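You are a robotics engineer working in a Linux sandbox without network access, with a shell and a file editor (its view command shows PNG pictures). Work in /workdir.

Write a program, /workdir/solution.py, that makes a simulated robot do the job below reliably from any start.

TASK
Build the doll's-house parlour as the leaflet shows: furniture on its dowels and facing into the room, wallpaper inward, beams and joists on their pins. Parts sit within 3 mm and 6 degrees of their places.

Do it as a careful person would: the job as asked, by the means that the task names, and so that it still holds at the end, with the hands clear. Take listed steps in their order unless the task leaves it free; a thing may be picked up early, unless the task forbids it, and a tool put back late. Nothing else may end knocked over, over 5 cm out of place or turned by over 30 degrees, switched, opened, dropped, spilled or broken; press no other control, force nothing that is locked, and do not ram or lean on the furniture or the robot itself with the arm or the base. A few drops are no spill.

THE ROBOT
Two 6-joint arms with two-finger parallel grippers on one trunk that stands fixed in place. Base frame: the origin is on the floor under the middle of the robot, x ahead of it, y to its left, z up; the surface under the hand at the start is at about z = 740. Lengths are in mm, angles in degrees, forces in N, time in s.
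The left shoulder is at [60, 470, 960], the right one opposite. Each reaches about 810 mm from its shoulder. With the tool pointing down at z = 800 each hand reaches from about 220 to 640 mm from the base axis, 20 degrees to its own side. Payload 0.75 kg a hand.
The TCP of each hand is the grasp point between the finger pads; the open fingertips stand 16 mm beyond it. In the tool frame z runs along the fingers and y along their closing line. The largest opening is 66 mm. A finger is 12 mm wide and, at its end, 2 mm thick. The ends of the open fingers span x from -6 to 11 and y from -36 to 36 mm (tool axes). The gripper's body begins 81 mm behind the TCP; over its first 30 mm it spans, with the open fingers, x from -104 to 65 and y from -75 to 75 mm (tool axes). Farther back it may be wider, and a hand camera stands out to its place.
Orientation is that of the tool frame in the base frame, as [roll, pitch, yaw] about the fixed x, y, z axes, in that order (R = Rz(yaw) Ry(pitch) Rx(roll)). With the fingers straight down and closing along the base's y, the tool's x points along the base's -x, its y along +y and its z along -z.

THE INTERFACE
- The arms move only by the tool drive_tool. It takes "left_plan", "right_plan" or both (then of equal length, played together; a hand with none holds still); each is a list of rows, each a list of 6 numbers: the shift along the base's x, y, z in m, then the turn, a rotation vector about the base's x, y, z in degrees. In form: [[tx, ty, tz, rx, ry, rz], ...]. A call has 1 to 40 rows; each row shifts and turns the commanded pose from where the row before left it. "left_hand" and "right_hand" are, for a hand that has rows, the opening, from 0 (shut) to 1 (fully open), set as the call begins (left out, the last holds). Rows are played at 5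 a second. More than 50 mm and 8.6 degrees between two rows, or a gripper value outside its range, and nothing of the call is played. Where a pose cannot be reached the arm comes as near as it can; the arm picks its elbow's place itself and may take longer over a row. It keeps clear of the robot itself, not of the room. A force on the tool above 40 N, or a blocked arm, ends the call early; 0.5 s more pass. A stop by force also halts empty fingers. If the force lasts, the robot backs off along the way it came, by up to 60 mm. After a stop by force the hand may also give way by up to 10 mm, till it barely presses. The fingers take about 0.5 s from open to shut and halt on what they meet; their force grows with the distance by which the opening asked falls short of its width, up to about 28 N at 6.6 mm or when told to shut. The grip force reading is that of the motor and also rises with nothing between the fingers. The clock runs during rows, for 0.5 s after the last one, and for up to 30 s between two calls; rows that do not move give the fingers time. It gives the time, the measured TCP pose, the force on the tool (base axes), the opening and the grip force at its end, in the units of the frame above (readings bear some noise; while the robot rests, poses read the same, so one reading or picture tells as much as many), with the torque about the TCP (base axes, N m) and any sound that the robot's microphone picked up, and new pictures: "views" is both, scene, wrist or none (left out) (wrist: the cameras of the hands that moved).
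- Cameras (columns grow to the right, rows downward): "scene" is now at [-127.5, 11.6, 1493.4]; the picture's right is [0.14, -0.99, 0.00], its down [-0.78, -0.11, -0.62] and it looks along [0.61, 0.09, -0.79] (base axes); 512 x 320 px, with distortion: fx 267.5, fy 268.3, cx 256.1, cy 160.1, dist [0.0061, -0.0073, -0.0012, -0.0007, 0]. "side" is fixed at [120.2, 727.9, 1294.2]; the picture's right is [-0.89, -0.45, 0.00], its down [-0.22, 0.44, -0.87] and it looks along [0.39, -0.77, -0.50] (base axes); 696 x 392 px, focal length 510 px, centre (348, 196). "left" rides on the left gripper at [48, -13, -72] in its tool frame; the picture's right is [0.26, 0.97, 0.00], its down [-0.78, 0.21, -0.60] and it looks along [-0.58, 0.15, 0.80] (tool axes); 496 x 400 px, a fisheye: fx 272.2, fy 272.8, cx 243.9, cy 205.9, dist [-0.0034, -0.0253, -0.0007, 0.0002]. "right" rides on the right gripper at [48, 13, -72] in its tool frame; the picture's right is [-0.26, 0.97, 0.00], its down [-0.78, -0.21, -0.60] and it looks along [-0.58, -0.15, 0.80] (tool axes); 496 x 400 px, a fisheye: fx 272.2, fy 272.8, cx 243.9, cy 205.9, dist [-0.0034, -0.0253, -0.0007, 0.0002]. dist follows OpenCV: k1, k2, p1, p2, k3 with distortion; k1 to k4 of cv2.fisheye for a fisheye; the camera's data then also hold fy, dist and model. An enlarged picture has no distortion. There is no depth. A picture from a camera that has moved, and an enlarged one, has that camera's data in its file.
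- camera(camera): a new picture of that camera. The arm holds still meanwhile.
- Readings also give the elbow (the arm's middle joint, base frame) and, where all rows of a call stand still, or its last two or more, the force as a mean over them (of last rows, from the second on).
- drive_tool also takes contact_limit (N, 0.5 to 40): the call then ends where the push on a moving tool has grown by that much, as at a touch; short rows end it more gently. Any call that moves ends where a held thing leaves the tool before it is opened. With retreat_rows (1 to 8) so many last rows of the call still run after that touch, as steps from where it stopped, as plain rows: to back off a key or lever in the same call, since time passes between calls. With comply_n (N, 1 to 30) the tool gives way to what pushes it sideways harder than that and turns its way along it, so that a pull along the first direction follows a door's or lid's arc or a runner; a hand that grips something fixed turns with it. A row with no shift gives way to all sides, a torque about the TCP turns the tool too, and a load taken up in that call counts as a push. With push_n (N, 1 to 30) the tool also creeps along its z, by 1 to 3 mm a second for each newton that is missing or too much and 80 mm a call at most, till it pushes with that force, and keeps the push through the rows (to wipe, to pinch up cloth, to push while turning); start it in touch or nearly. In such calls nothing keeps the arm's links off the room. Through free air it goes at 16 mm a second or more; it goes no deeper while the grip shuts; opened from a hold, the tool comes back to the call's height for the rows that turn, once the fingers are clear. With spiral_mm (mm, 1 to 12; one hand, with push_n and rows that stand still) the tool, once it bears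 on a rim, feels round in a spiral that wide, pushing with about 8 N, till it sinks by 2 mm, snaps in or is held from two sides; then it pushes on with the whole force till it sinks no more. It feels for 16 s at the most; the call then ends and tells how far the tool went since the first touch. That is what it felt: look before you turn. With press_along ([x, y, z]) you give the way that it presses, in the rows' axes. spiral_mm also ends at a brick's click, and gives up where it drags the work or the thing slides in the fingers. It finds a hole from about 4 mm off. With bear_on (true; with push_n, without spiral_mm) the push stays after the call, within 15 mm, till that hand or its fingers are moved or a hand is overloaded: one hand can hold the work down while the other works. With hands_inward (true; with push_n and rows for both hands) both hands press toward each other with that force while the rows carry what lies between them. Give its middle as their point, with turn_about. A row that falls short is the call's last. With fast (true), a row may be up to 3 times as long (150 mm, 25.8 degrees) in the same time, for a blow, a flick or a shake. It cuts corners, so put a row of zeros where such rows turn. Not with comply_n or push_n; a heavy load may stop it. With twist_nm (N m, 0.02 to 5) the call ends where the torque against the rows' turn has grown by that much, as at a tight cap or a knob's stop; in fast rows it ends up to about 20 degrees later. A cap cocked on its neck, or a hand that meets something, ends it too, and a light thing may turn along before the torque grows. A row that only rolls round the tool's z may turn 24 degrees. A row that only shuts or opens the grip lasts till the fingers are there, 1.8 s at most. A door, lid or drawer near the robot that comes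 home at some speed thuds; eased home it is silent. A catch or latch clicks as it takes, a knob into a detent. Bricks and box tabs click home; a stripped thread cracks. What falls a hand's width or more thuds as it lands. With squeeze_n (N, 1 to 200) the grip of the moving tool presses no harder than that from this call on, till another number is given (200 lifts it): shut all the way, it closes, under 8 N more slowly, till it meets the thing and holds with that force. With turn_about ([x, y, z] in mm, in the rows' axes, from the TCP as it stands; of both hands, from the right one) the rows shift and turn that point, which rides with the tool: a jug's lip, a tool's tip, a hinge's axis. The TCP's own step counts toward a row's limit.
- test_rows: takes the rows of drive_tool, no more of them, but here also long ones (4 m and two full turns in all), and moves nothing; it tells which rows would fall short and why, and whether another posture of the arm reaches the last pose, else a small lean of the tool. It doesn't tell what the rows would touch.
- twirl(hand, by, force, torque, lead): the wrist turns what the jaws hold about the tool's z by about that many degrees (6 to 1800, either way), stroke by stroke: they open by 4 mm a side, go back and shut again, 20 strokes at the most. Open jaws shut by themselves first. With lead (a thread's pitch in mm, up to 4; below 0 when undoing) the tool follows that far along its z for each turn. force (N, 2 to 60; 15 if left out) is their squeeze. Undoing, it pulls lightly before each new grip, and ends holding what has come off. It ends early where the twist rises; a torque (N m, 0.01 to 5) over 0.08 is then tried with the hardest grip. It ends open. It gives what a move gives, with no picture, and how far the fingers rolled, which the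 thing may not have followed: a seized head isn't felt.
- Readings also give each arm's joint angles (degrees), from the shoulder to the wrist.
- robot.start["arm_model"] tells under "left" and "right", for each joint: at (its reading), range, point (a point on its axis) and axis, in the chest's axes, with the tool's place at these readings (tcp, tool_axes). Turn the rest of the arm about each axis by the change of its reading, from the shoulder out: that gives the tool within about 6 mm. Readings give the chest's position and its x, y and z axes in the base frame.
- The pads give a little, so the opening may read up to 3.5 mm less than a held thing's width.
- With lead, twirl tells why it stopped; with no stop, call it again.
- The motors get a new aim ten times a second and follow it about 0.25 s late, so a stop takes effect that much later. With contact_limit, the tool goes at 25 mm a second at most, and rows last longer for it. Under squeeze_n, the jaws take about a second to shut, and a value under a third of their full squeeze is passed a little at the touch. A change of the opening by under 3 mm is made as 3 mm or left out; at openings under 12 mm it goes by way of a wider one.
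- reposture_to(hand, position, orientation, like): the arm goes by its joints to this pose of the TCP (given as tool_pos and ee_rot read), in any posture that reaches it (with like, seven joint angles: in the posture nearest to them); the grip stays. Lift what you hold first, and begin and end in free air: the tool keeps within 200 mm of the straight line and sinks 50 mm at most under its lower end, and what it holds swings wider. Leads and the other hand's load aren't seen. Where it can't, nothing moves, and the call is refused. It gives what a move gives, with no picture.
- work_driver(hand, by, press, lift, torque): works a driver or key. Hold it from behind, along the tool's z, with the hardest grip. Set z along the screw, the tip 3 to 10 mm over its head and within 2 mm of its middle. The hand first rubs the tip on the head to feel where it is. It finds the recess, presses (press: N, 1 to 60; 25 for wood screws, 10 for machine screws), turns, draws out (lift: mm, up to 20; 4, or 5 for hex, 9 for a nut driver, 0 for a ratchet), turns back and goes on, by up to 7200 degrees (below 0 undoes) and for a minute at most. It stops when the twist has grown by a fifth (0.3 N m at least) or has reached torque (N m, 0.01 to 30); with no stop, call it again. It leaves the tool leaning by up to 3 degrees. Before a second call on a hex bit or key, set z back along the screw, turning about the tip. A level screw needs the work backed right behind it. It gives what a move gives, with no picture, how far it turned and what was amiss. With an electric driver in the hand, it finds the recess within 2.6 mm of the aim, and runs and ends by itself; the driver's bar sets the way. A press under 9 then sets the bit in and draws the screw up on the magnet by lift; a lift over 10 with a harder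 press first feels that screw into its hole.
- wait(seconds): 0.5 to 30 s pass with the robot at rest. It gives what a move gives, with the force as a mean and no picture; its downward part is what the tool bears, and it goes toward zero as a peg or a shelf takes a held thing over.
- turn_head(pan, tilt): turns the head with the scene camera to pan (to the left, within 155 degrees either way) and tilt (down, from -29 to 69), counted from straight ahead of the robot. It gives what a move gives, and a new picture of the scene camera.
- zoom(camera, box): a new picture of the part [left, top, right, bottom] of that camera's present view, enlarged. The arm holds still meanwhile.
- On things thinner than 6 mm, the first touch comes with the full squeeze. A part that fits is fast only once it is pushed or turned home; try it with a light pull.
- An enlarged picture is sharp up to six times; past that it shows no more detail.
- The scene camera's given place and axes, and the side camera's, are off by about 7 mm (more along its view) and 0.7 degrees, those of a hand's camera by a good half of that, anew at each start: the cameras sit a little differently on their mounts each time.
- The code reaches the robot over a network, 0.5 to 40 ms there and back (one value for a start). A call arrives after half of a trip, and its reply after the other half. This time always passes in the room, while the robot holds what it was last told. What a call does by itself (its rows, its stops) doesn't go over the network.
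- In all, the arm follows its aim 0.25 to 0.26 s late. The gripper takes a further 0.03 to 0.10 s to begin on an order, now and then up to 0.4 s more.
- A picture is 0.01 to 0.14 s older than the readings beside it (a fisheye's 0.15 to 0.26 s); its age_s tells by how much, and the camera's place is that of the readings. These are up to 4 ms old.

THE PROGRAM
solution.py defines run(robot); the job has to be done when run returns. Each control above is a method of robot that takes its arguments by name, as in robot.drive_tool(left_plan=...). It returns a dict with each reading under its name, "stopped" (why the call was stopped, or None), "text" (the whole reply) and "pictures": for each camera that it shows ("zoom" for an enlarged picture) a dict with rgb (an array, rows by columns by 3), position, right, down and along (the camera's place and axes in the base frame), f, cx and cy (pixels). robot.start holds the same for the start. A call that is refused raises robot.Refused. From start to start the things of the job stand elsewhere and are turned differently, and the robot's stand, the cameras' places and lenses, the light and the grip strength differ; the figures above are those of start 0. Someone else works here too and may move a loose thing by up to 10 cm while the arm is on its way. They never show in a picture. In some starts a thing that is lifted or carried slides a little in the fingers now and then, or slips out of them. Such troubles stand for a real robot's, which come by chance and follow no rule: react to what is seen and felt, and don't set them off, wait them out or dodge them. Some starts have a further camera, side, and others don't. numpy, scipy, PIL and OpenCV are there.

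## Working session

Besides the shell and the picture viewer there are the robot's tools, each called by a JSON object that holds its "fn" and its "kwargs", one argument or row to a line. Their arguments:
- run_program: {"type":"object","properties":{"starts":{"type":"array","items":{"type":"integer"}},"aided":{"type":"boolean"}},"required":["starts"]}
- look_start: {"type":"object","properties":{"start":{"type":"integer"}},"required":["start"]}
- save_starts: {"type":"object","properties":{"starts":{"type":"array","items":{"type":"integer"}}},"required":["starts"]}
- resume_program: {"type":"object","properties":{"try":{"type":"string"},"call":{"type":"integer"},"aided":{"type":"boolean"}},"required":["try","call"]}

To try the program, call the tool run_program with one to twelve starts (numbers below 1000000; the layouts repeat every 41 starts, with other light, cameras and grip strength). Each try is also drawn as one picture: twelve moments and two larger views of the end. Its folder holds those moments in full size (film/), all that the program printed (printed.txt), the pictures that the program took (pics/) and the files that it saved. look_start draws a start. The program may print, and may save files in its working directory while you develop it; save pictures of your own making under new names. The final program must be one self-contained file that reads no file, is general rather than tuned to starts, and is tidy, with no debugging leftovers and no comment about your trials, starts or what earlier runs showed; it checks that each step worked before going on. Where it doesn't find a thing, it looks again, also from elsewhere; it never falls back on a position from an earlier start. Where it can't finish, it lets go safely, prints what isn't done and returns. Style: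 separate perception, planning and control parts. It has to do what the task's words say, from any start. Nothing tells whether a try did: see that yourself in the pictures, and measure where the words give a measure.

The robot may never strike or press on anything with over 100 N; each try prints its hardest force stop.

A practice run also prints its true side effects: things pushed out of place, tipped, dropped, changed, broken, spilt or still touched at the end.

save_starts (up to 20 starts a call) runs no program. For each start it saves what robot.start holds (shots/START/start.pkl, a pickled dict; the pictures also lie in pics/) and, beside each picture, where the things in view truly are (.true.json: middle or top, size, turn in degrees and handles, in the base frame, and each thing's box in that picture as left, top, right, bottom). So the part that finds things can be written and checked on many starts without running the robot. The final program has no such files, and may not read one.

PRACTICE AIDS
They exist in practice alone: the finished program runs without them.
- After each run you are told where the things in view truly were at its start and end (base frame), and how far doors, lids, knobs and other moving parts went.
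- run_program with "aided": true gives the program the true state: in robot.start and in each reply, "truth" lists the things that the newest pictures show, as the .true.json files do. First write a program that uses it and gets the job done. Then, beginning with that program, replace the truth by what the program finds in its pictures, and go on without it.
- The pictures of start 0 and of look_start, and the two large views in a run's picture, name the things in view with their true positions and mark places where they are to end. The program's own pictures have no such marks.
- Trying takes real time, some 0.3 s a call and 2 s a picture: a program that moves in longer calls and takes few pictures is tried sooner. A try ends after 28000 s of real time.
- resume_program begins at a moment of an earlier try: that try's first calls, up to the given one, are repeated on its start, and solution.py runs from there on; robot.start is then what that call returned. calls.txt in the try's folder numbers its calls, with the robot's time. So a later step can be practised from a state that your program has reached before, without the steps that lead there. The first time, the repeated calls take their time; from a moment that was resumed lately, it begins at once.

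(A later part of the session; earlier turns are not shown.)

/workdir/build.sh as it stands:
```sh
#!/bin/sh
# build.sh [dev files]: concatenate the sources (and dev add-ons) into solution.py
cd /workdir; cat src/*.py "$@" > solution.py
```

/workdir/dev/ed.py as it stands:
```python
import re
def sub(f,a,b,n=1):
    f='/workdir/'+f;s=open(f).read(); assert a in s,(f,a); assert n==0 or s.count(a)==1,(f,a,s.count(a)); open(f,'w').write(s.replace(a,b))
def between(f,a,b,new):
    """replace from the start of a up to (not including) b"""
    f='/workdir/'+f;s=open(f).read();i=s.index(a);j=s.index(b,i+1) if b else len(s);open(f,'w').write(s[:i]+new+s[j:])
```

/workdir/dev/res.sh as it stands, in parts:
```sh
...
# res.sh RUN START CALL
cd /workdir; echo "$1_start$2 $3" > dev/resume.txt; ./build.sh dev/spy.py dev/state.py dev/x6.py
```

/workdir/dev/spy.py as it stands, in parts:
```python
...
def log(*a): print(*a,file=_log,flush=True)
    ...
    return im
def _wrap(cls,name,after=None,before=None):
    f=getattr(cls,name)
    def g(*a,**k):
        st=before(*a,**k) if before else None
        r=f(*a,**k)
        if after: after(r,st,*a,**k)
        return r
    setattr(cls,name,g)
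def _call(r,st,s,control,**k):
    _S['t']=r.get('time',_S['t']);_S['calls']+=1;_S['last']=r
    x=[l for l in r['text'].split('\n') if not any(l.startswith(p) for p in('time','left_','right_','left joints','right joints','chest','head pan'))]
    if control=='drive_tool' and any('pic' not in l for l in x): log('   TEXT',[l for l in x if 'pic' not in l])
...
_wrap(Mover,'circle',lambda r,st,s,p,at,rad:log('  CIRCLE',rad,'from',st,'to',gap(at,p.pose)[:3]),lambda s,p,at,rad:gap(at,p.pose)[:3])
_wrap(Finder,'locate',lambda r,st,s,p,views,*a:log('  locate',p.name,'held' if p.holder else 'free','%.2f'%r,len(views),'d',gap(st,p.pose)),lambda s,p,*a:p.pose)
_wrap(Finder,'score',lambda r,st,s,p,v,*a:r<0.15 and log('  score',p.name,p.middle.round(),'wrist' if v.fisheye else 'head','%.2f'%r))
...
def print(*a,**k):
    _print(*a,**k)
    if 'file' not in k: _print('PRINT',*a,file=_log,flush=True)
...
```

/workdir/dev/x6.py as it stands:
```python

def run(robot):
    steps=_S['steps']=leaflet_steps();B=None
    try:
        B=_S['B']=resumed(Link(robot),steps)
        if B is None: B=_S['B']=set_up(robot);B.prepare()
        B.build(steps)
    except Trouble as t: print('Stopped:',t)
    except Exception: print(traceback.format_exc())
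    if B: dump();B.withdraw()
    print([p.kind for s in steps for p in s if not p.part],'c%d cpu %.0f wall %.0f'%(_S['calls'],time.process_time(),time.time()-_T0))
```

{"fn": "run_program", "kwargs": {
  "starts": [0,3,7,9,14,2]
}}

```text
start 0: the program ran to its end; ended at 92 s after 31 calls; force stops 0; side effects: none; picture: runs/025_start0/film.png
truly, at the start (base frame, mm): model fireplace middle [436.0, -81.0, 776.0], turned 46.0 degrees; model dresser middle [442.0, -399.0, 779.0], turned 26.0 degrees; model longcase clock middle [468.0, -332.0, 792.0], turned -90.0 degrees; round model table middle [380.0, -183.0, 766.0], turned -89.0 degrees; model armchair middle [444.0, -211.0, 772.0], turned -165.0 degrees; slotted corner post middle [415.0, 370.0, 819.0], turned -90.0 degrees; slotted corner post middle [415.0, 318.0, 819.0], turned -90.0 degrees; slotted corner post middle [415.0, 266.0, 819.0], turned -90.0 degrees; slotted corner post middle [415.0, 214.0, 819.0], turned -90.0 degrees; long wall panel middle [656.0, 292.0, 804.0], turned -90.0 degrees; window wall panel middle [587.0, 292.0, 804.0], turned -90.0 degrees; door wall panel middle [513.0, 292.0, 804.0], turned -90.0 degrees; long ceiling beam middle [662.0, -255.0, 767.0], turned -90.0 degrees; pale ceiling joist middle [566.0, -256.0, 762.0], turned -90.0 degrees; long ceiling beam middle [614.0, -255.0, 767.0], turned -90.0 degrees; pale ceiling joist middle [523.0, -255.0, 762.0], turned -90.0 degrees
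truly, at the end (base frame, mm): model fireplace middle [436.0, -81.0, 776.0], turned 46.0 degrees; model dresser middle [442.0, -399.0, 779.0], turned 26.0 degrees; model longcase clock middle [468.0, -332.0, 792.0], turned -90.0 degrees; round model table middle [380.0, -183.0, 766.0], turned -89.0 degrees; model armchair middle [444.0, -211.0, 772.0], turned -165.0 degrees; slotted corner post middle [415.0, 370.0, 819.0], turned -90.0 degrees; slotted corner post middle [415.0, 318.0, 819.0], turned -90.0 degrees; slotted corner post middle [415.0, 266.0, 819.0], turned -90.0 degrees; slotted corner post middle [415.0, 214.0, 819.0], turned -90.0 degrees; long wall panel middle [656.0, 292.0, 804.0], turned -90.0 degrees; window wall panel middle [587.0, 292.0, 804.0], turned -90.0 degrees; door wall panel middle [513.0, 292.0, 804.0], turned -90.0 degrees; long ceiling beam middle [662.0, -255.0, 767.0], turned -90.0 degrees; pale ceiling joist middle [566.0, -256.0, 762.0], turned -90.0 degrees; long ceiling beam middle [614.0, -255.0, 767.0], turned -90.0 degrees; pale ceiling joist middle [523.0, -255.0, 762.0], turned -90.0 degrees
Traceback (most recent call last):
  File "solution.py", line 2697, in run
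    B.build(steps)
    ~~~~~~~^^^^^^^
  File "solution.py", line 2549, in build
    self._fill(*open_places[0])
    ~~~~~~~~~~^^^^^^^^^^^^^^^^^
  File "solution.py", line 2609, in g
    r=f(*a,**k)
  File "solution.py", line 2538, in _fill
    return self.handler.bring(part, place, plan)
           ~~~~~~~~~~~~~~~~~~^^^^^^^^^^^^^^^^^^^
  File "solution.py", line 2418, in bring
    self.pick(part, plan.holds[0])
    ~~~~~~~~~^^^^^^^^^^^^^^^^^^^^^
  File "solution.py", line 2305, in pick
    self._take(part, hold)
    ~~~~~~~~~~^^^^^^^^^^^^
  File "solution.py", line 2298, in _take
    self._close_on(part, hold)
    ~~~~~~~~~~~~~~^^^^^^^^^^^^
  File "solution.py", line 2609, in g
    r=f(*a,**k)
  File "solution.py", line 2277, in _close_on
    if self.finder.locate(part, views + [self._head_view(part)], doubt, flips=True) < 0.3:
       ~~~~~~~~~~~~~~~~~~^^^^^^^^^^^^^^^^^^^^^^^^^^^^^^^^^^^^^^^^^^^^^^^^^^^^^^^^^^
  File "solution.py", line 2608, in g
    st=before(*a,**k) if before else None
       ~~~~~~^^^^^^^^
TypeError: <lambda>() got an unexpected keyword argument 'flips'

['fireplace', 'dresser', 'clock', 'table', 'armchair', 'post', 'post', 'post', 'post', 'long wall', 'window wall', 'door wall', 'beam', 'beam', 'joist', 'joist'] c31 cpu 52 wall 167

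start 3: the program ran to its end; ended at 91 s after 31 calls; force stops 0; side effects: none; picture: runs/025_start3/film.png
truly, at the start (base frame, mm): model fireplace middle [310.0, -231.0, 776.0], turned 38.0 degrees; model dresser middle [426.0, -526.0, 789.0], turned -2.0 degrees; model longcase clock middle [368.0, -482.0, 792.0], turned -90.0 degrees; round model table middle [280.0, -145.0, 766.0], turned -117.0 degrees; model armchair middle [342.0, -546.0, 768.0], turned -108.0 degrees; slotted corner post middle [315.0, 220.0, 819.0], turned -90.0 degrees; slotted corner post middle [315.0, 168.0, 819.0], turned -90.0 degrees; slotted corner post middle [315.0, 116.0, 819.0], turned -90.0 degrees; slotted corner post middle [315.0, 64.0, 819.0], turned -90.0 degrees; long wall panel middle [556.0, 142.0, 804.0], turned -90.0 degrees; window wall panel middle [487.0, 142.0, 804.0], turned -90.0 degrees; door wall panel middle [413.0, 142.0, 804.0], turned -90.0 degrees; long ceiling beam middle [562.0, -405.0, 767.0], turned -90.0 degrees; pale ceiling joist middle [466.0, -406.0, 762.0], turned -90.0 degrees; long ceiling beam middle [514.0, -405.0, 767.0], turned -90.0 degrees; pale ceiling joist middle [423.0, -405.0, 762.0], turned -90.0 degrees
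truly, at the end (base frame, mm): model fireplace middle [310.0, -231.0, 776.0], turned 38.0 degrees; model dresser middle [426.0, -526.0, 789.0], turned -2.0 degrees; model longcase clock middle [368.0, -482.0, 792.0], turned -90.0 degrees; round model table middle [280.0, -145.0, 766.0], turned -117.0 degrees; model armchair middle [342.0, -546.0, 768.0], turned -108.0 degrees; slotted corner post middle [315.0, 220.0, 819.0], turned -90.0 degrees; slotted corner post middle [315.0, 168.0, 819.0], turned -90.0 degrees; slotted corner post middle [315.0, 116.0, 819.0], turned -90.0 degrees; slotted corner post middle [315.0, 64.0, 819.0], turned -90.0 degrees; long wall panel middle [556.0, 142.0, 804.0], turned -90.0 degrees; window wall panel middle [487.0, 142.0, 804.0], turned -90.0 degrees; door wall panel middle [413.0, 142.0, 804.0], turned -90.0 degrees; long ceiling beam middle [562.0, -405.0, 767.0], turned -90.0 degrees; pale ceiling joist middle [466.0, -406.0, 762.0], turned -90.0 degrees; long ceiling beam middle [514.0, -405.0, 767.0], turned -90.0 degrees; pale ceiling joist middle [423.0, -405.0, 762.0], turned -90.0 degrees
Traceback (most recent call last):
  File "solution.py", line 2697, in run
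    B.build(steps)
    ~~~~~~~^^^^^^^
  File "solution.py", line 2549, in build
    self._fill(*open_places[0])
    ~~~~~~~~~~^^^^^^^^^^^^^^^^^
  File "solution.py", line 2609, in g
    r=f(*a,**k)
  File "solution.py", line 2538, in _fill
    return self.handler.bring(part, place, plan)
           ~~~~~~~~~~~~~~~~~~^^^^^^^^^^^^^^^^^^^
  File "solution.py", line 2418, in bring
    self.pick(part, plan.holds[0])
    ~~~~~~~~~^^^^^^^^^^^^^^^^^^^^^
  File "solution.py", line 2305, in pick
    self._take(part, hold)
    ~~~~~~~~~~^^^^^^^^^^^^
  File "solution.py", line 2298, in _take
    self._close_on(part, hold)
    ~~~~~~~~~~~~~~^^^^^^^^^^^^
  File "solution.py", line 2609, in g
    r=f(*a,**k)
  File "solution.py", line 2277, in _close_on
    if self.finder.locate(part, views + [self._head_view(part)], doubt, flips=True) < 0.3:
       ~~~~~~~~~~~~~~~~~~^^^^^^^^^^^^^^^^^^^^^^^^^^^^^^^^^^^^^^^^^^^^^^^^^^^^^^^^^^
  File "solution.py", line 2608, in g
    st=before(*a,**k) if before else None
       ~~~~~~^^^^^^^^
TypeError: <lambda>() got an unexpected keyword argument 'flips'

['fireplace', 'dresser', 'clock', 'table', 'armchair', 'post', 'post', 'post', 'post', 'long wall', 'window wall', 'door wall', 'beam', 'beam', 'joist', 'joist'] c31 cpu 51 wall 166

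start 7: the program ran to its end; ended at 93 s after 31 calls; force stops 0; side effects: none; picture: runs/025_start7/film.png
truly, at the start (base frame, mm): model fireplace middle [436.0, -138.0, 776.0], turned -27.0 degrees; model dresser middle [477.0, -465.0, 779.0], turned 113.0 degrees; model longcase clock middle [518.0, -382.0, 792.0], turned -90.0 degrees; round model table middle [442.0, -33.0, 766.0], turned 109.0 degrees; model armchair middle [622.0, -420.0, 772.0], turned -112.0 degrees; slotted corner post middle [465.0, 320.0, 819.0], turned -90.0 degrees; slotted corner post middle [465.0, 268.0, 819.0], turned -90.0 degrees; slotted corner post middle [465.0, 216.0, 819.0], turned -90.0 degrees; slotted corner post middle [465.0, 164.0, 819.0], turned -90.0 degrees; long wall panel middle [706.0, 242.0, 804.0], turned -90.0 degrees; window wall panel middle [637.0, 242.0, 804.0], turned -90.0 degrees; door wall panel middle [563.0, 242.0, 804.0], turned -90.0 degrees; long ceiling beam middle [712.0, -305.0, 767.0], turned -90.0 degrees; pale ceiling joist middle [616.0, -306.0, 762.0], turned -90.0 degrees; long ceiling beam middle [664.0, -305.0, 767.0], turned -90.0 degrees; pale ceiling joist middle [574.0, -305.0, 762.0], turned -90.0 degrees
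truly, at the end (base frame, mm): model fireplace middle [436.0, -138.0, 776.0], turned -27.0 degrees; model dresser middle [477.0, -465.0, 779.0], turned 113.0 degrees; model longcase clock middle [518.0, -382.0, 792.0], turned -90.0 degrees; round model table middle [442.0, -33.0, 766.0], turned 109.0 degrees; model armchair middle [622.0, -420.0, 772.0], turned -112.0 degrees; slotted corner post middle [465.0, 320.0, 819.0], turned -90.0 degrees; slotted corner post middle [465.0, 268.0, 819.0], turned -90.0 degrees; slotted corner post middle [465.0, 216.0, 819.0], turned -90.0 degrees; slotted corner post middle [465.0, 164.0, 819.0], turned -90.0 degrees; long wall panel middle [706.0, 242.0, 804.0], turned -90.0 degrees; window wall panel middle [637.0, 242.0, 804.0], turned -90.0 degrees; door wall panel middle [563.0, 242.0, 804.0], turned -90.0 degrees; long ceiling beam middle [712.0, -305.0, 767.0], turned -90.0 degrees; pale ceiling joist middle [616.0, -306.0, 762.0], turned -90.0 degrees; long ceiling beam middle [664.0, -305.0, 767.0], turned -90.0 degrees; pale ceiling joist middle [574.0, -305.0, 762.0], turned -90.0 degrees
Traceback (most recent call last):
  File "solution.py", line 2697, in run
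    B.build(steps)
    ~~~~~~~^^^^^^^
  File "solution.py", line 2549, in build
    self._fill(*open_places[0])
    ~~~~~~~~~~^^^^^^^^^^^^^^^^^
  File "solution.py", line 2609, in g
    r=f(*a,**k)
  File "solution.py", line 2538, in _fill
    return self.handler.bring(part, place, plan)
           ~~~~~~~~~~~~~~~~~~^^^^^^^^^^^^^^^^^^^
  File "solution.py", line 2418, in bring
    self.pick(part, plan.holds[0])
    ~~~~~~~~~^^^^^^^^^^^^^^^^^^^^^
  File "solution.py", line 2305, in pick
    self._take(part, hold)
    ~~~~~~~~~~^^^^^^^^^^^^
  File "solution.py", line 2298, in _take
    self._close_on(part, hold)
    ~~~~~~~~~~~~~~^^^^^^^^^^^^
  File "solution.py", line 2609, in g
    r=f(*a,**k)
  File "solution.py", line 2277, in _close_on
    if self.finder.locate(part, views + [self._head_view(part)], doubt, flips=True) < 0.3:
       ~~~~~~~~~~~~~~~~~~^^^^^^^^^^^^^^^^^^^^^^^^^^^^^^^^^^^^^^^^^^^^^^^^^^^^^^^^^^
  File "solution.py", line 2608, in g
    st=before(*a,**k) if before else None
       ~~~~~~^^^^^^^^
TypeError: <lambda>() got an unexpected keyword argument 'flips'

['fireplace', 'dresser', 'clock', 'table', 'armchair', 'post', 'post', 'post', 'post', 'long wall', 'window wall', 'door wall', 'beam', 'beam', 'joist', 'joist'] c31 cpu 50 wall 164

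start 9: the program ran to its end; ended at 90 s after 31 calls; force stops 0; side effects: none; picture: runs/025_start9/film.png
truly, at the start (base frame, mm): model fireplace middle [447.0, -24.0, 776.0], turned 117.0 degrees; model dresser middle [566.0, -363.0, 789.0], turned 154.0 degrees; model longcase clock middle [518.0, -332.0, 792.0], turned -90.0 degrees; round model table middle [461.0, -95.0, 766.0], turned -173.0 degrees; model armchair middle [551.0, -412.0, 762.0], turned 169.0 degrees; slotted corner post middle [465.0, 370.0, 819.0], turned -90.0 degrees; slotted corner post middle [465.0, 318.0, 819.0], turned -90.0 degrees; slotted corner post middle [465.0, 266.0, 819.0], turned -90.0 degrees; slotted corner post middle [465.0, 214.0, 819.0], turned -90.0 degrees; long wall panel middle [706.0, 292.0, 804.0], turned -90.0 degrees; window wall panel middle [637.0, 292.0, 804.0], turned -90.0 degrees; door wall panel middle [563.0, 292.0, 804.0], turned -90.0 degrees; long ceiling beam middle [712.0, -255.0, 767.0], turned -90.0 degrees; pale ceiling joist middle [616.0, -256.0, 762.0], turned -90.0 degrees; long ceiling beam middle [664.0, -255.0, 767.0], turned -90.0 degrees; pale ceiling joist middle [573.0, -255.0, 762.0], turned -90.0 degrees
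truly, at the end (base frame, mm): model fireplace middle [447.0, -24.0, 776.0], turned 117.0 degrees; model dresser middle [566.0, -363.0, 789.0], turned 154.0 degrees; model longcase clock middle [518.0, -332.0, 792.0], turned -90.0 degrees; round model table middle [461.0, -95.0, 766.0], turned -173.0 degrees; model armchair middle [551.0, -412.0, 762.0], turned 169.0 degrees; slotted corner post middle [465.0, 370.0, 819.0], turned -90.0 degrees; slotted corner post middle [465.0, 318.0, 819.0], turned -90.0 degrees; slotted corner post middle [465.0, 266.0, 819.0], turned -90.0 degrees; slotted corner post middle [465.0, 214.0, 819.0], turned -90.0 degrees; long wall panel middle [706.0, 292.0, 804.0], turned -90.0 degrees; window wall panel middle [637.0, 292.0, 804.0], turned -90.0 degrees; door wall panel middle [563.0, 292.0, 804.0], turned -90.0 degrees; long ceiling beam middle [712.0, -255.0, 767.0], turned -90.0 degrees; pale ceiling joist middle [616.0, -256.0, 762.0], turned -90.0 degrees; long ceiling beam middle [664.0, -255.0, 767.0], turned -90.0 degrees; pale ceiling joist middle [573.0, -255.0, 762.0], turned -90.0 degrees
Traceback (most recent call last):
  File "solution.py", line 2697, in run
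    B.build(steps)
    ~~~~~~~^^^^^^^
  File "solution.py", line 2549, in build
    self._fill(*open_places[0])
    ~~~~~~~~~~^^^^^^^^^^^^^^^^^
  File "solution.py", line 2609, in g
    r=f(*a,**k)
  File "solution.py", line 2538, in _fill
    return self.handler.bring(part, place, plan)
           ~~~~~~~~~~~~~~~~~~^^^^^^^^^^^^^^^^^^^
  File "solution.py", line 2418, in bring
    self.pick(part, plan.holds[0])
    ~~~~~~~~~^^^^^^^^^^^^^^^^^^^^^
  File "solution.py", line 2305, in pick
    self._take(part, hold)
    ~~~~~~~~~~^^^^^^^^^^^^
  File "solution.py", line 2298, in _take
    self._close_on(part, hold)
    ~~~~~~~~~~~~~~^^^^^^^^^^^^
  File "solution.py", line 2609, in g
    r=f(*a,**k)
  File "solution.py", line 2277, in _close_on
    if self.finder.locate(part, views + [self._head_view(part)], doubt, flips=True) < 0.3:
       ~~~~~~~~~~~~~~~~~~^^^^^^^^^^^^^^^^^^^^^^^^^^^^^^^^^^^^^^^^^^^^^^^^^^^^^^^^^^
  File "solution.py", line 2608, in g
    st=before(*a,**k) if before else None
       ~~~~~~^^^^^^^^
TypeError: <lambda>() got an unexpected keyword argument 'flips'

['fireplace', 'dresser', 'clock', 'table', 'armchair', 'post', 'post', 'post', 'post', 'long wall', 'window wall', 'door wall', 'beam', 'beam', 'joist', 'joist'] c31 cpu 50 wall 154

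start 14: the program ran to its end; ended at 74 s after 31 calls; force stops 0; side effects: none; picture: runs/025_start14/film.png
truly, at the start (base frame, mm): model fireplace middle [376.0, -150.0, 776.0], turned 25.0 degrees; model dresser middle [415.0, -257.0, 789.0], turned 38.0 degrees; model longcase clock middle [468.0, -332.0, 792.0], turned -90.0 degrees; round model table middle [401.0, -51.0, 766.0], turned -77.0 degrees; model armchair middle [440.0, -422.0, 757.0], turned -93.0 degrees; slotted corner post middle [415.0, 370.0, 819.0], turned -90.0 degrees; slotted corner post middle [415.0, 318.0, 819.0], turned -90.0 degrees; slotted corner post middle [415.0, 266.0, 819.0], turned -90.0 degrees; slotted corner post middle [415.0, 214.0, 819.0], turned -90.0 degrees; long wall panel middle [656.0, 292.0, 804.0], turned -90.0 degrees; window wall panel middle [587.0, 292.0, 804.0], turned -90.0 degrees; door wall panel middle [513.0, 292.0, 804.0], turned -90.0 degrees; long ceiling beam middle [662.0, -255.0, 767.0], turned -90.0 degrees; pale ceiling joist middle [566.0, -256.0, 762.0], turned -90.0 degrees; long ceiling beam middle [612.0, -324.0, 766.0], turned -88.0 degrees; pale ceiling joist middle [524.0, -255.0, 762.0], turned -90.0 degrees
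truly, at the end (base frame, mm): model fireplace middle [376.0, -150.0, 776.0], turned 25.0 degrees; model dresser middle [415.0, -257.0, 789.0], turned 38.0 degrees; model longcase clock middle [468.0, -332.0, 792.0], turned -90.0 degrees; round model table middle [401.0, -51.0, 766.0], turned -77.0 degrees; model armchair middle [440.0, -422.0, 757.0], turned -93.0 degrees; slotted corner post middle [415.0, 370.0, 819.0], turned -90.0 degrees; slotted corner post middle [415.0, 318.0, 819.0], turned -90.0 degrees; slotted corner post middle [415.0, 266.0, 819.0], turned -90.0 degrees; slotted corner post middle [415.0, 214.0, 819.0], turned -90.0 degrees; long wall panel middle [656.0, 292.0, 804.0], turned -90.0 degrees; window wall panel middle [587.0, 292.0, 804.0], turned -90.0 degrees; door wall panel middle [513.0, 292.0, 804.0], turned -90.0 degrees; long ceiling beam middle [662.0, -255.0, 767.0], turned -90.0 degrees; pale ceiling joist middle [566.0, -256.0, 762.0], turned -90.0 degrees; long ceiling beam middle [612.0, -324.0, 766.0], turned -88.0 degrees; pale ceiling joist middle [524.0, -255.0, 762.0], turned -90.0 degrees
Traceback (most recent call last):
  File "solution.py", line 2697, in run
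    B.build(steps)
    ~~~~~~~^^^^^^^
  File "solution.py", line 2549, in build
    self._fill(*open_places[0])
    ~~~~~~~~~~^^^^^^^^^^^^^^^^^
  File "solution.py", line 2609, in g
    r=f(*a,**k)
  File "solution.py", line 2538, in _fill
    return self.handler.bring(part, place, plan)
           ~~~~~~~~~~~~~~~~~~^^^^^^^^^^^^^^^^^^^
  File "solution.py", line 2418, in bring
    self.pick(part, plan.holds[0])
    ~~~~~~~~~^^^^^^^^^^^^^^^^^^^^^
  File "solution.py", line 2305, in pick
    self._take(part, hold)
    ~~~~~~~~~~^^^^^^^^^^^^
  File "solution.py", line 2298, in _take
    self._close_on(part, hold)
    ~~~~~~~~~~~~~~^^^^^^^^^^^^
  File "solution.py", line 2609, in g
    r=f(*a,**k)
  File "solution.py", line 2277, in _close_on
    if self.finder.locate(part, views + [self._head_view(part)], doubt, flips=True) < 0.3:
       ~~~~~~~~~~~~~~~~~~^^^^^^^^^^^^^^^^^^^^^^^^^^^^^^^^^^^^^^^^^^^^^^^^^^^^^^^^^^
  File "solution.py", line 2608, in g
    st=before(*a,**k) if before else None
       ~~~~~~^^^^^^^^
TypeError: <lambda>() got an unexpected keyword argument 'flips'

['fireplace', 'dresser', 'clock', 'table', 'armchair', 'post', 'post', 'post', 'post', 'long wall', 'window wall', 'door wall', 'beam', 'beam', 'joist', 'joist'] c31 cpu 33 wall 119

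start 2: the program ran to its end; ended at 92 s after 31 calls; force stops 0; side effects: none; picture: runs/025_start2/film.png
truly, at the start (base frame, mm): model fireplace middle [585.0, -152.0, 776.0], turned -24.0 degrees; model dresser middle [304.0, -490.0, 749.0], turned -179.0 degrees; model longcase clock middle [368.0, -382.0, 792.0], turned -90.0 degrees; round model table middle [339.0, -206.0, 766.0], turned 51.0 degrees; model armchair middle [396.0, -453.0, 762.0], turned 161.0 degrees; slotted corner post middle [315.0, 320.0, 819.0], turned -90.0 degrees; slotted corner post middle [315.0, 268.0, 819.0], turned -90.0 degrees; slotted corner post middle [315.0, 216.0, 819.0], turned -90.0 degrees; slotted corner post middle [315.0, 164.0, 819.0], turned -90.0 degrees; long wall panel middle [556.0, 242.0, 804.0], turned -90.0 degrees; window wall panel middle [487.0, 242.0, 804.0], turned -90.0 degrees; door wall panel middle [413.0, 242.0, 804.0], turned -90.0 degrees; long ceiling beam middle [562.0, -305.0, 767.0], turned -90.0 degrees; pale ceiling joist middle [466.0, -306.0, 762.0], turned -90.0 degrees; long ceiling beam middle [514.0, -305.0, 767.0], turned -90.0 degrees; pale ceiling joist middle [423.0, -305.0, 762.0], turned -90.0 degrees
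truly, at the end (base frame, mm): model fireplace middle [585.0, -152.0, 776.0], turned -24.0 degrees; model dresser middle [304.0, -490.0, 749.0], turned -179.0 degrees; model longcase clock middle [368.0, -382.0, 792.0], turned -90.0 degrees; round model table middle [339.0, -206.0, 766.0], turned 51.0 degrees; model armchair middle [396.0, -453.0, 762.0], turned 161.0 degrees; slotted corner post middle [315.0, 320.0, 819.0], turned -90.0 degrees; slotted corner post middle [315.0, 268.0, 819.0], turned -90.0 degrees; slotted corner post middle [315.0, 216.0, 819.0], turned -90.0 degrees; slotted corner post middle [315.0, 164.0, 819.0], turned -90.0 degrees; long wall panel middle [556.0, 242.0, 804.0], turned -90.0 degrees; window wall panel middle [487.0, 242.0, 804.0], turned -90.0 degrees; door wall panel middle [413.0, 242.0, 804.0], turned -90.0 degrees; long ceiling beam middle [562.0, -305.0, 767.0], turned -90.0 degrees; pale ceiling joist middle [466.0, -306.0, 762.0], turned -90.0 degrees; long ceiling beam middle [514.0, -305.0, 767.0], turned -90.0 degrees; pale ceiling joist middle [423.0, -305.0, 762.0], turned -90.0 degrees
Traceback (most recent call last):
  File "solution.py", line 2697, in run
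    B.build(steps)
    ~~~~~~~^^^^^^^
  File "solution.py", line 2549, in build
    self._fill(*open_places[0])
    ~~~~~~~~~~^^^^^^^^^^^^^^^^^
  File "solution.py", line 2609, in g
    r=f(*a,**k)
  File "solution.py", line 2538, in _fill
    return self.handler.bring(part, place, plan)
           ~~~~~~~~~~~~~~~~~~^^^^^^^^^^^^^^^^^^^
  File "solution.py", line 2418, in bring
    self.pick(part, plan.holds[0])
    ~~~~~~~~~^^^^^^^^^^^^^^^^^^^^^
  File "solution.py", line 2305, in pick
    self._take(part, hold)
    ~~~~~~~~~~^^^^^^^^^^^^
  File "solution.py", line 2298, in _take
    self._close_on(part, hold)
    ~~~~~~~~~~~~~~^^^^^^^^^^^^
  File "solution.py", line 2609, in g
    r=f(*a,**k)
  File "solution.py", line 2277, in _close_on
    if self.finder.locate(part, views + [self._head_view(part)], doubt, flips=True) < 0.3:
       ~~~~~~~~~~~~~~~~~~^^^^^^^^^^^^^^^^^^^^^^^^^^^^^^^^^^^^^^^^^^^^^^^^^^^^^^^^^^
  File "solution.py", line 2608, in g
    st=before(*a,**k) if before else None
       ~~~~~~^^^^^^^^
TypeError: <lambda>() got an unexpected keyword argument 'flips'

['fireplace', 'dresser', 'clock', 'table', 'armchair', 'post', 'post', 'post', 'post', 'long wall', 'window wall', 'door wall', 'beam', 'beam', 'joist', 'joist'] c31 cpu 53 wall 155
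```

```bash
cd /workdir && python3 - <<'E'
import sys;sys.path.insert(0,'dev')
from ed import *
between('dev/spy.py','def _wrap','def _call','''def _safe(f,*a,**k):
    try: return f(*a,**k)
    except Exception: log('SPYERR',traceback.format_exc()[-300:])
def _wrap(cls,name,after=None,before=None):
    f=getattr(cls,name)
    def g(*a,**k):
        st=_safe(before,*a,**k) if before else None
        r=f(*a,**k)
        if after: _safe(after,r,st,*a,**k)
        return r
    setattr(cls,name,g)
''')
sub('dev/spy.py',"lambda r,st,s,p,views,*a:","lambda r,st,s,p,views,*a,**k:")
sub('dev/spy.py',"lambda s,p,*a:p.pose)","lambda s,p,*a,**k:p.pose)")
sub('dev/x6.py',"except Exception: print(traceback.format_exc())","except Exception: log(traceback.format_exc());print('CRASH',traceback.format_exc()[-150:])")
E
rm -rf runs/025_*; ./build.sh dev/spy.py dev/state.py dev/x6.py; tail -3 /tmp/mon.txt
```

```text
17:17:52 Mem:            3984        1146        2753          13         308        2838 4.55 1.80 0.84 8/157 5320
17:19:52 Mem:            3984         344        3427          13         437        3640 1.70 1.87 0.99 2/129 5382
```

{"fn": "run_program", "kwargs": {
  "starts": [0,3,7,9,14,2]
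}}

```text
start 0: the program ran to its end; ended at 1401 s after 713 calls; force stops 0; side effects: none; picture: runs/026_start0/film.png
truly, at the start (base frame, mm): model fireplace middle [436.0, -81.0, 776.0], turned 46.0 degrees; model dresser middle [442.0, -399.0, 779.0], turned 26.0 degrees; model longcase clock middle [468.0, -332.0, 792.0], turned -90.0 degrees; round model table middle [380.0, -183.0, 766.0], turned -89.0 degrees; model armchair middle [444.0, -211.0, 772.0], turned -165.0 degrees; slotted corner post middle [415.0, 370.0, 819.0], turned -90.0 degrees; slotted corner post middle [415.0, 318.0, 819.0], turned -90.0 degrees; slotted corner post middle [415.0, 266.0, 819.0], turned -90.0 degrees; slotted corner post middle [415.0, 214.0, 819.0], turned -90.0 degrees; long wall panel middle [656.0, 292.0, 804.0], turned -90.0 degrees; window wall panel middle [587.0, 292.0, 804.0], turned -90.0 degrees; door wall panel middle [513.0, 292.0, 804.0], turned -90.0 degrees; long ceiling beam middle [662.0, -255.0, 767.0], turned -90.0 degrees; pale ceiling joist middle [566.0, -256.0, 762.0], turned -90.0 degrees; long ceiling beam middle [614.0, -255.0, 767.0], turned -90.0 degrees; pale ceiling joist middle [523.0, -255.0, 762.0], turned -90.0 degrees
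truly, at the end (base frame, mm): model fireplace middle [612.0, 21.0, 794.0], turned -90.0 degrees; model dresser middle [612.0, 81.0, 807.0], turned -90.0 degrees; model longcase clock middle [614.0, -42.0, 810.0], turned -89.0 degrees; round model table middle [542.0, 52.0, 784.0], turned 34.0 degrees; model armchair middle [547.0, -22.0, 790.0], turned -124.0 degrees; slotted corner post middle [625.0, 120.0, 823.0], turned 0.0 degrees; slotted corner post middle [496.0, -80.0, 823.0], turned -90.0 degrees; slotted corner post middle [494.0, 120.0, 823.0], turned 90.0 degrees; slotted corner post middle [626.0, -80.0, 823.0], turned 91.0 degrees; long wall panel middle [624.0, 20.0, 822.0], turned -90.0 degrees; window wall panel middle [560.0, 120.0, 822.0], turned 0.0 degrees; door wall panel middle [561.0, -80.0, 822.0], turned 180.0 degrees; long ceiling beam middle [625.0, 20.0, 887.0], turned 90.0 degrees; pale ceiling joist middle [560.0, 56.0, 892.0], turned 0.0 degrees; long ceiling beam middle [495.0, 20.0, 887.0], turned -90.0 degrees; pale ceiling joist middle [560.0, -15.0, 892.0], turned -180.0 degrees
Trying again: the right arm fell short
[] c713 cpu 315 wall 2083

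start 3: the program ran to its end; ended at 1288 s after 669 calls; force stops 0; side effects: none; picture: runs/026_start3/film.png
truly, at the start (base frame, mm): model fireplace middle [310.0, -231.0, 776.0], turned 38.0 degrees; model dresser middle [426.0, -526.0, 789.0], turned -2.0 degrees; model longcase clock middle [368.0, -482.0, 792.0], turned -90.0 degrees; round model table middle [280.0, -145.0, 766.0], turned -117.0 degrees; model armchair middle [342.0, -546.0, 768.0], turned -108.0 degrees; slotted corner post middle [315.0, 220.0, 819.0], turned -90.0 degrees; slotted corner post middle [315.0, 168.0, 819.0], turned -90.0 degrees; slotted corner post middle [315.0, 116.0, 819.0], turned -90.0 degrees; slotted corner post middle [315.0, 64.0, 819.0], turned -90.0 degrees; long wall panel middle [556.0, 142.0, 804.0], turned -90.0 degrees; window wall panel middle [487.0, 142.0, 804.0], turned -90.0 degrees; door wall panel middle [413.0, 142.0, 804.0], turned -90.0 degrees; long ceiling beam middle [562.0, -405.0, 767.0], turned -90.0 degrees; pale ceiling joist middle [466.0, -406.0, 762.0], turned -90.0 degrees; long ceiling beam middle [514.0, -405.0, 767.0], turned -90.0 degrees; pale ceiling joist middle [423.0, -405.0, 762.0], turned -90.0 degrees
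truly, at the end (base frame, mm): model fireplace middle [513.0, -130.0, 794.0], turned -90.0 degrees; model dresser middle [513.0, -69.0, 807.0], turned -89.0 degrees; model longcase clock middle [514.0, -193.0, 810.0], turned -91.0 degrees; round model table middle [443.0, -99.0, 784.0], turned -56.0 degrees; model armchair middle [447.0, -172.0, 790.0], turned -124.0 degrees; slotted corner post middle [396.0, -30.0, 823.0], turned -90.0 degrees; slotted corner post middle [396.0, -230.0, 823.0], turned -90.0 degrees; slotted corner post middle [526.0, -230.0, 823.0], turned -90.0 degrees; slotted corner post middle [526.0, -30.0, 823.0], turned -180.0 degrees; long wall panel middle [525.0, -130.0, 822.0], turned -90.0 degrees; window wall panel middle [461.0, -30.0, 822.0], turned 0.0 degrees; door wall panel middle [461.0, -230.0, 822.0], turned 180.0 degrees; long ceiling beam middle [396.0, -130.0, 887.0], turned -90.0 degrees; pale ceiling joist middle [461.0, -166.0, 892.0], turned 0.0 degrees; long ceiling beam middle [526.0, -130.0, 887.0], turned 90.0 degrees; pale ceiling joist middle [462.0, -94.0, 892.0], turned -180.0 degrees
Trying again: the table is not where it was
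Trying again: the table is not where it was
Trying again: the table does not show in the right hand
Trying again: the post has shifted in the fingers
[] c669 cpu 338 wall 1922

start 7: the program ran to its end; ended at 1094 s after 605 calls; force stops 0; side effects: none; picture: runs/026_start7/film.png
truly, at the start (base frame, mm): model fireplace middle [436.0, -138.0, 776.0], turned -27.0 degrees; model dresser middle [477.0, -465.0, 779.0], turned 113.0 degrees; model longcase clock middle [518.0, -382.0, 792.0], turned -90.0 degrees; round model table middle [442.0, -33.0, 766.0], turned 109.0 degrees; model armchair middle [622.0, -420.0, 772.0], turned -112.0 degrees; slotted corner post middle [465.0, 320.0, 819.0], turned -90.0 degrees; slotted corner post middle [465.0, 268.0, 819.0], turned -90.0 degrees; slotted corner post middle [465.0, 216.0, 819.0], turned -90.0 degrees; slotted corner post middle [465.0, 164.0, 819.0], turned -90.0 degrees; long wall panel middle [706.0, 242.0, 804.0], turned -90.0 degrees; window wall panel middle [637.0, 242.0, 804.0], turned -90.0 degrees; door wall panel middle [563.0, 242.0, 804.0], turned -90.0 degrees; long ceiling beam middle [712.0, -305.0, 767.0], turned -90.0 degrees; pale ceiling joist middle [616.0, -306.0, 762.0], turned -90.0 degrees; long ceiling beam middle [664.0, -305.0, 767.0], turned -90.0 degrees; pale ceiling joist middle [574.0, -305.0, 762.0], turned -90.0 degrees
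truly, at the end (base frame, mm): model fireplace middle [662.0, -30.0, 794.0], turned -90.0 degrees; model dresser middle [663.0, 31.0, 807.0], turned -90.0 degrees; model longcase clock middle [620.0, -112.0, 779.0], turned -3.0 degrees; round model table middle [592.0, 2.0, 784.0], turned 119.0 degrees; model armchair middle [596.0, -72.0, 790.0], turned -125.0 degrees; slotted corner post middle [675.0, -130.0, 823.0], turned 180.0 degrees; slotted corner post middle [545.0, -129.0, 823.0], turned -90.0 degrees; slotted corner post middle [546.0, 71.0, 823.0], turned 90.0 degrees; slotted corner post middle [676.0, 70.0, 823.0], turned -90.0 degrees; long wall panel middle [469.0, -196.0, 761.0], turned -95.0 degrees; window wall panel middle [639.0, 243.0, 804.0], turned -90.0 degrees; door wall panel middle [562.0, 242.0, 804.0], turned -90.0 degrees; long ceiling beam middle [713.0, -304.0, 767.0], turned -90.0 degrees; pale ceiling joist middle [617.0, -305.0, 762.0], turned -90.0 degrees; long ceiling beam middle [665.0, -304.0, 767.0], turned -90.0 degrees; pale ceiling joist middle [574.0, -305.0, 762.0], turned -90.0 degrees
Trying again: the fireplace lies otherwise than was thought
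Trying again: the fingers missed the long wall
Trying again: the long wall lies otherwise than was thought
Trying again: the fingers missed the long wall
Trying again: the long wall does not show in the right hand
Trying again: the long wall has shifted in the fingers
Trying again: the long wall lies otherwise than was thought
Trying again: the long wall lies otherwise than was thought
Stopped: the long wall lies otherwise than was thought
['clock', 'long wall', 'window wall', 'door wall', 'beam', 'beam', 'joist', 'joist'] c605 cpu 279 wall 1618

start 9: the program ran to its end; ended at 1131 s after 543 calls; force stops 0; side effects: none; picture: runs/026_start9/film.png
truly, at the start (base frame, mm): model fireplace middle [447.0, -24.0, 776.0], turned 117.0 degrees; model dresser middle [566.0, -363.0, 789.0], turned 154.0 degrees; model longcase clock middle [518.0, -332.0, 792.0], turned -90.0 degrees; round model table middle [461.0, -95.0, 766.0], turned -173.0 degrees; model armchair middle [551.0, -412.0, 762.0], turned 169.0 degrees; slotted corner post middle [465.0, 370.0, 819.0], turned -90.0 degrees; slotted corner post middle [465.0, 318.0, 819.0], turned -90.0 degrees; slotted corner post middle [465.0, 266.0, 819.0], turned -90.0 degrees; slotted corner post middle [465.0, 214.0, 819.0], turned -90.0 degrees; long wall panel middle [706.0, 292.0, 804.0], turned -90.0 degrees; window wall panel middle [637.0, 292.0, 804.0], turned -90.0 degrees; door wall panel middle [563.0, 292.0, 804.0], turned -90.0 degrees; long ceiling beam middle [712.0, -255.0, 767.0], turned -90.0 degrees; pale ceiling joist middle [616.0, -256.0, 762.0], turned -90.0 degrees; long ceiling beam middle [664.0, -255.0, 767.0], turned -90.0 degrees; pale ceiling joist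 middle [573.0, -255.0, 762.0], turned -90.0 degrees
truly, at the end (base frame, mm): model fireplace middle [663.0, 21.0, 794.0], turned -90.0 degrees; model dresser middle [663.0, 81.0, 807.0], turned -90.0 degrees; model longcase clock middle [664.0, -42.0, 810.0], turned -89.0 degrees; round model table middle [592.0, 52.0, 784.0], turned -150.0 degrees; model armchair middle [597.0, -21.0, 790.0], turned -124.0 degrees; slotted corner post middle [675.0, 121.0, 823.0], turned 2.0 degrees; slotted corner post middle [747.0, -76.0, 763.0], turned 1.0 degrees; slotted corner post middle [546.0, -80.0, 823.0], turned -90.0 degrees; slotted corner post middle [545.0, 120.0, 823.0], turned 88.0 degrees; long wall panel middle [507.0, 379.0, 762.0], turned -101.0 degrees; window wall panel middle [638.0, 292.0, 804.0], turned -90.0 degrees; door wall panel middle [568.0, 292.0, 804.0], turned -90.0 degrees; long ceiling beam middle [712.0, -255.0, 767.0], turned -90.0 degrees; pale ceiling joist middle [616.0, -256.0, 762.0], turned -90.0 degrees; long ceiling beam middle [664.0, -255.0, 767.0], turned -90.0 degrees; pale ceiling joist middle [574.0, -255.0, 762.0], turned -90.0 degrees
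Trying again: the table does not show in the left hand
Trying again: the long wall does not show in the left hand
Trying again: the long wall does not show in the left hand
Trying again: the long wall does not show in the left hand
Trying again: the long wall does not show in the left hand
Trying again: the long wall does not show in the left hand
Trying again: the long wall does not show in the left hand
Trying again: the long wall does not show in the left hand
Stopped: the long wall does not show in the left hand
['post', 'long wall', 'window wall', 'door wall', 'beam', 'beam', 'joist', 'joist'] c543 cpu 367 wall 1652

start 14: the program ran to its end; ended at 489 s after 267 calls; force stops 0; side effects: none; picture: runs/026_start14/film.png
truly, at the start (base frame, mm): model fireplace middle [376.0, -150.0, 776.0], turned 25.0 degrees; model dresser middle [415.0, -257.0, 789.0], turned 38.0 degrees; model longcase clock middle [468.0, -332.0, 792.0], turned -90.0 degrees; round model table middle [401.0, -51.0, 766.0], turned -77.0 degrees; model armchair middle [440.0, -422.0, 757.0], turned -93.0 degrees; slotted corner post middle [415.0, 370.0, 819.0], turned -90.0 degrees; slotted corner post middle [415.0, 318.0, 819.0], turned -90.0 degrees; slotted corner post middle [415.0, 266.0, 819.0], turned -90.0 degrees; slotted corner post middle [415.0, 214.0, 819.0], turned -90.0 degrees; long wall panel middle [656.0, 292.0, 804.0], turned -90.0 degrees; window wall panel middle [587.0, 292.0, 804.0], turned -90.0 degrees; door wall panel middle [513.0, 292.0, 804.0], turned -90.0 degrees; long ceiling beam middle [662.0, -255.0, 767.0], turned -90.0 degrees; pale ceiling joist middle [566.0, -256.0, 762.0], turned -90.0 degrees; long ceiling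 beam middle [612.0, -324.0, 766.0], turned -88.0 degrees; pale ceiling joist middle [524.0, -255.0, 762.0], turned -90.0 degrees
truly, at the end (base frame, mm): model fireplace middle [612.0, 21.0, 794.0], turned -89.0 degrees; model dresser middle [611.0, 82.0, 807.0], turned -89.0 degrees; model longcase clock middle [614.0, -42.0, 810.0], turned -90.0 degrees; round model table middle [425.0, -19.0, 766.0], turned -87.0 degrees; model armchair middle [440.0, -422.0, 757.0], turned -93.0 degrees; slotted corner post middle [415.0, 370.0, 819.0], turned -90.0 degrees; slotted corner post middle [415.0, 318.0, 819.0], turned -90.0 degrees; slotted corner post middle [415.0, 266.0, 819.0], turned -90.0 degrees; slotted corner post middle [415.0, 214.0, 819.0], turned -90.0 degrees; long wall panel middle [657.0, 292.0, 804.0], turned -90.0 degrees; window wall panel middle [587.0, 292.0, 804.0], turned -90.0 degrees; door wall panel middle [512.0, 292.0, 804.0], turned -90.0 degrees; long ceiling beam middle [662.0, -255.0, 767.0], turned -90.0 degrees; pale ceiling joist middle [566.0, -256.0, 762.0], turned -90.0 degrees; long ceiling beam middle [612.0, -324.0, 766.0], turned -88.0 degrees; pale ceiling joist middle [524.0, -255.0, 762.0], turned -90.0 degrees
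Trying again: the table does not show in the left hand
Trying again: the table does not show in the left hand
Trying again: the table does not show in the left hand
Trying again: the table does not show in the left hand
Trying again: the table does not show in the left hand
Trying again: the table does not show in the left hand
Trying again: the table does not show in the left hand
Stopped: the table does not show in the left hand
['table', 'armchair', 'post', 'post', 'post', 'post', 'long wall', 'window wall', 'door wall', 'beam', 'beam', 'joist', 'joist'] c267 cpu 118 wall 768

start 2: the program ran to its end; ended at 1202 s after 627 calls; force stops 0; side effects: none; picture: runs/026_start2/film.png
truly, at the start (base frame, mm): model fireplace middle [585.0, -152.0, 776.0], turned -24.0 degrees; model dresser middle [304.0, -490.0, 749.0], turned -179.0 degrees; model longcase clock middle [368.0, -382.0, 792.0], turned -90.0 degrees; round model table middle [339.0, -206.0, 766.0], turned 51.0 degrees; model armchair middle [396.0, -453.0, 762.0], turned 161.0 degrees; slotted corner post middle [315.0, 320.0, 819.0], turned -90.0 degrees; slotted corner post middle [315.0, 268.0, 819.0], turned -90.0 degrees; slotted corner post middle [315.0, 216.0, 819.0], turned -90.0 degrees; slotted corner post middle [315.0, 164.0, 819.0], turned -90.0 degrees; long wall panel middle [556.0, 242.0, 804.0], turned -90.0 degrees; window wall panel middle [487.0, 242.0, 804.0], turned -90.0 degrees; door wall panel middle [413.0, 242.0, 804.0], turned -90.0 degrees; long ceiling beam middle [562.0, -305.0, 767.0], turned -90.0 degrees; pale ceiling joist middle [466.0, -306.0, 762.0], turned -90.0 degrees; long ceiling beam middle [514.0, -305.0, 767.0], turned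 -90.0 degrees; pale ceiling joist middle [423.0, -305.0, 762.0], turned -90.0 degrees
truly, at the end (base frame, mm): model fireplace middle [513.0, -30.0, 794.0], turned -90.0 degrees; model dresser middle [513.0, 30.0, 807.0], turned -89.0 degrees; model longcase clock middle [514.0, -94.0, 810.0], turned -90.0 degrees; round model table middle [443.0, 2.0, 784.0], turned 31.0 degrees; model armchair middle [447.0, -72.0, 790.0], turned -125.0 degrees; slotted corner post middle [526.0, 70.0, 823.0], turned -90.0 degrees; slotted corner post middle [396.0, -130.0, 823.0], turned -89.0 degrees; slotted corner post middle [396.0, 70.0, 823.0], turned 91.0 degrees; slotted corner post middle [526.0, -130.0, 823.0], turned -90.0 degrees; long wall panel middle [525.0, -30.0, 822.0], turned -90.0 degrees; window wall panel middle [461.0, 70.0, 822.0], turned 0.0 degrees; door wall panel middle [462.0, -130.0, 822.0], turned 180.0 degrees; long ceiling beam middle [396.0, -30.0, 888.0], turned -90.0 degrees; pale ceiling joist middle [461.0, -66.0, 892.0], turned 180.0 degrees; long ceiling beam middle [526.0, -30.0, 887.0], turned -90.0 degrees; pale ceiling joist middle [461.0, 6.0, 892.0], turned -180.0 degrees
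Trying again: the dresser lies otherwise than was thought
Trying again: the long wall does not show in the right hand
Trying again: the long wall has shifted in the fingers
[] c627 cpu 333 wall 1785
```

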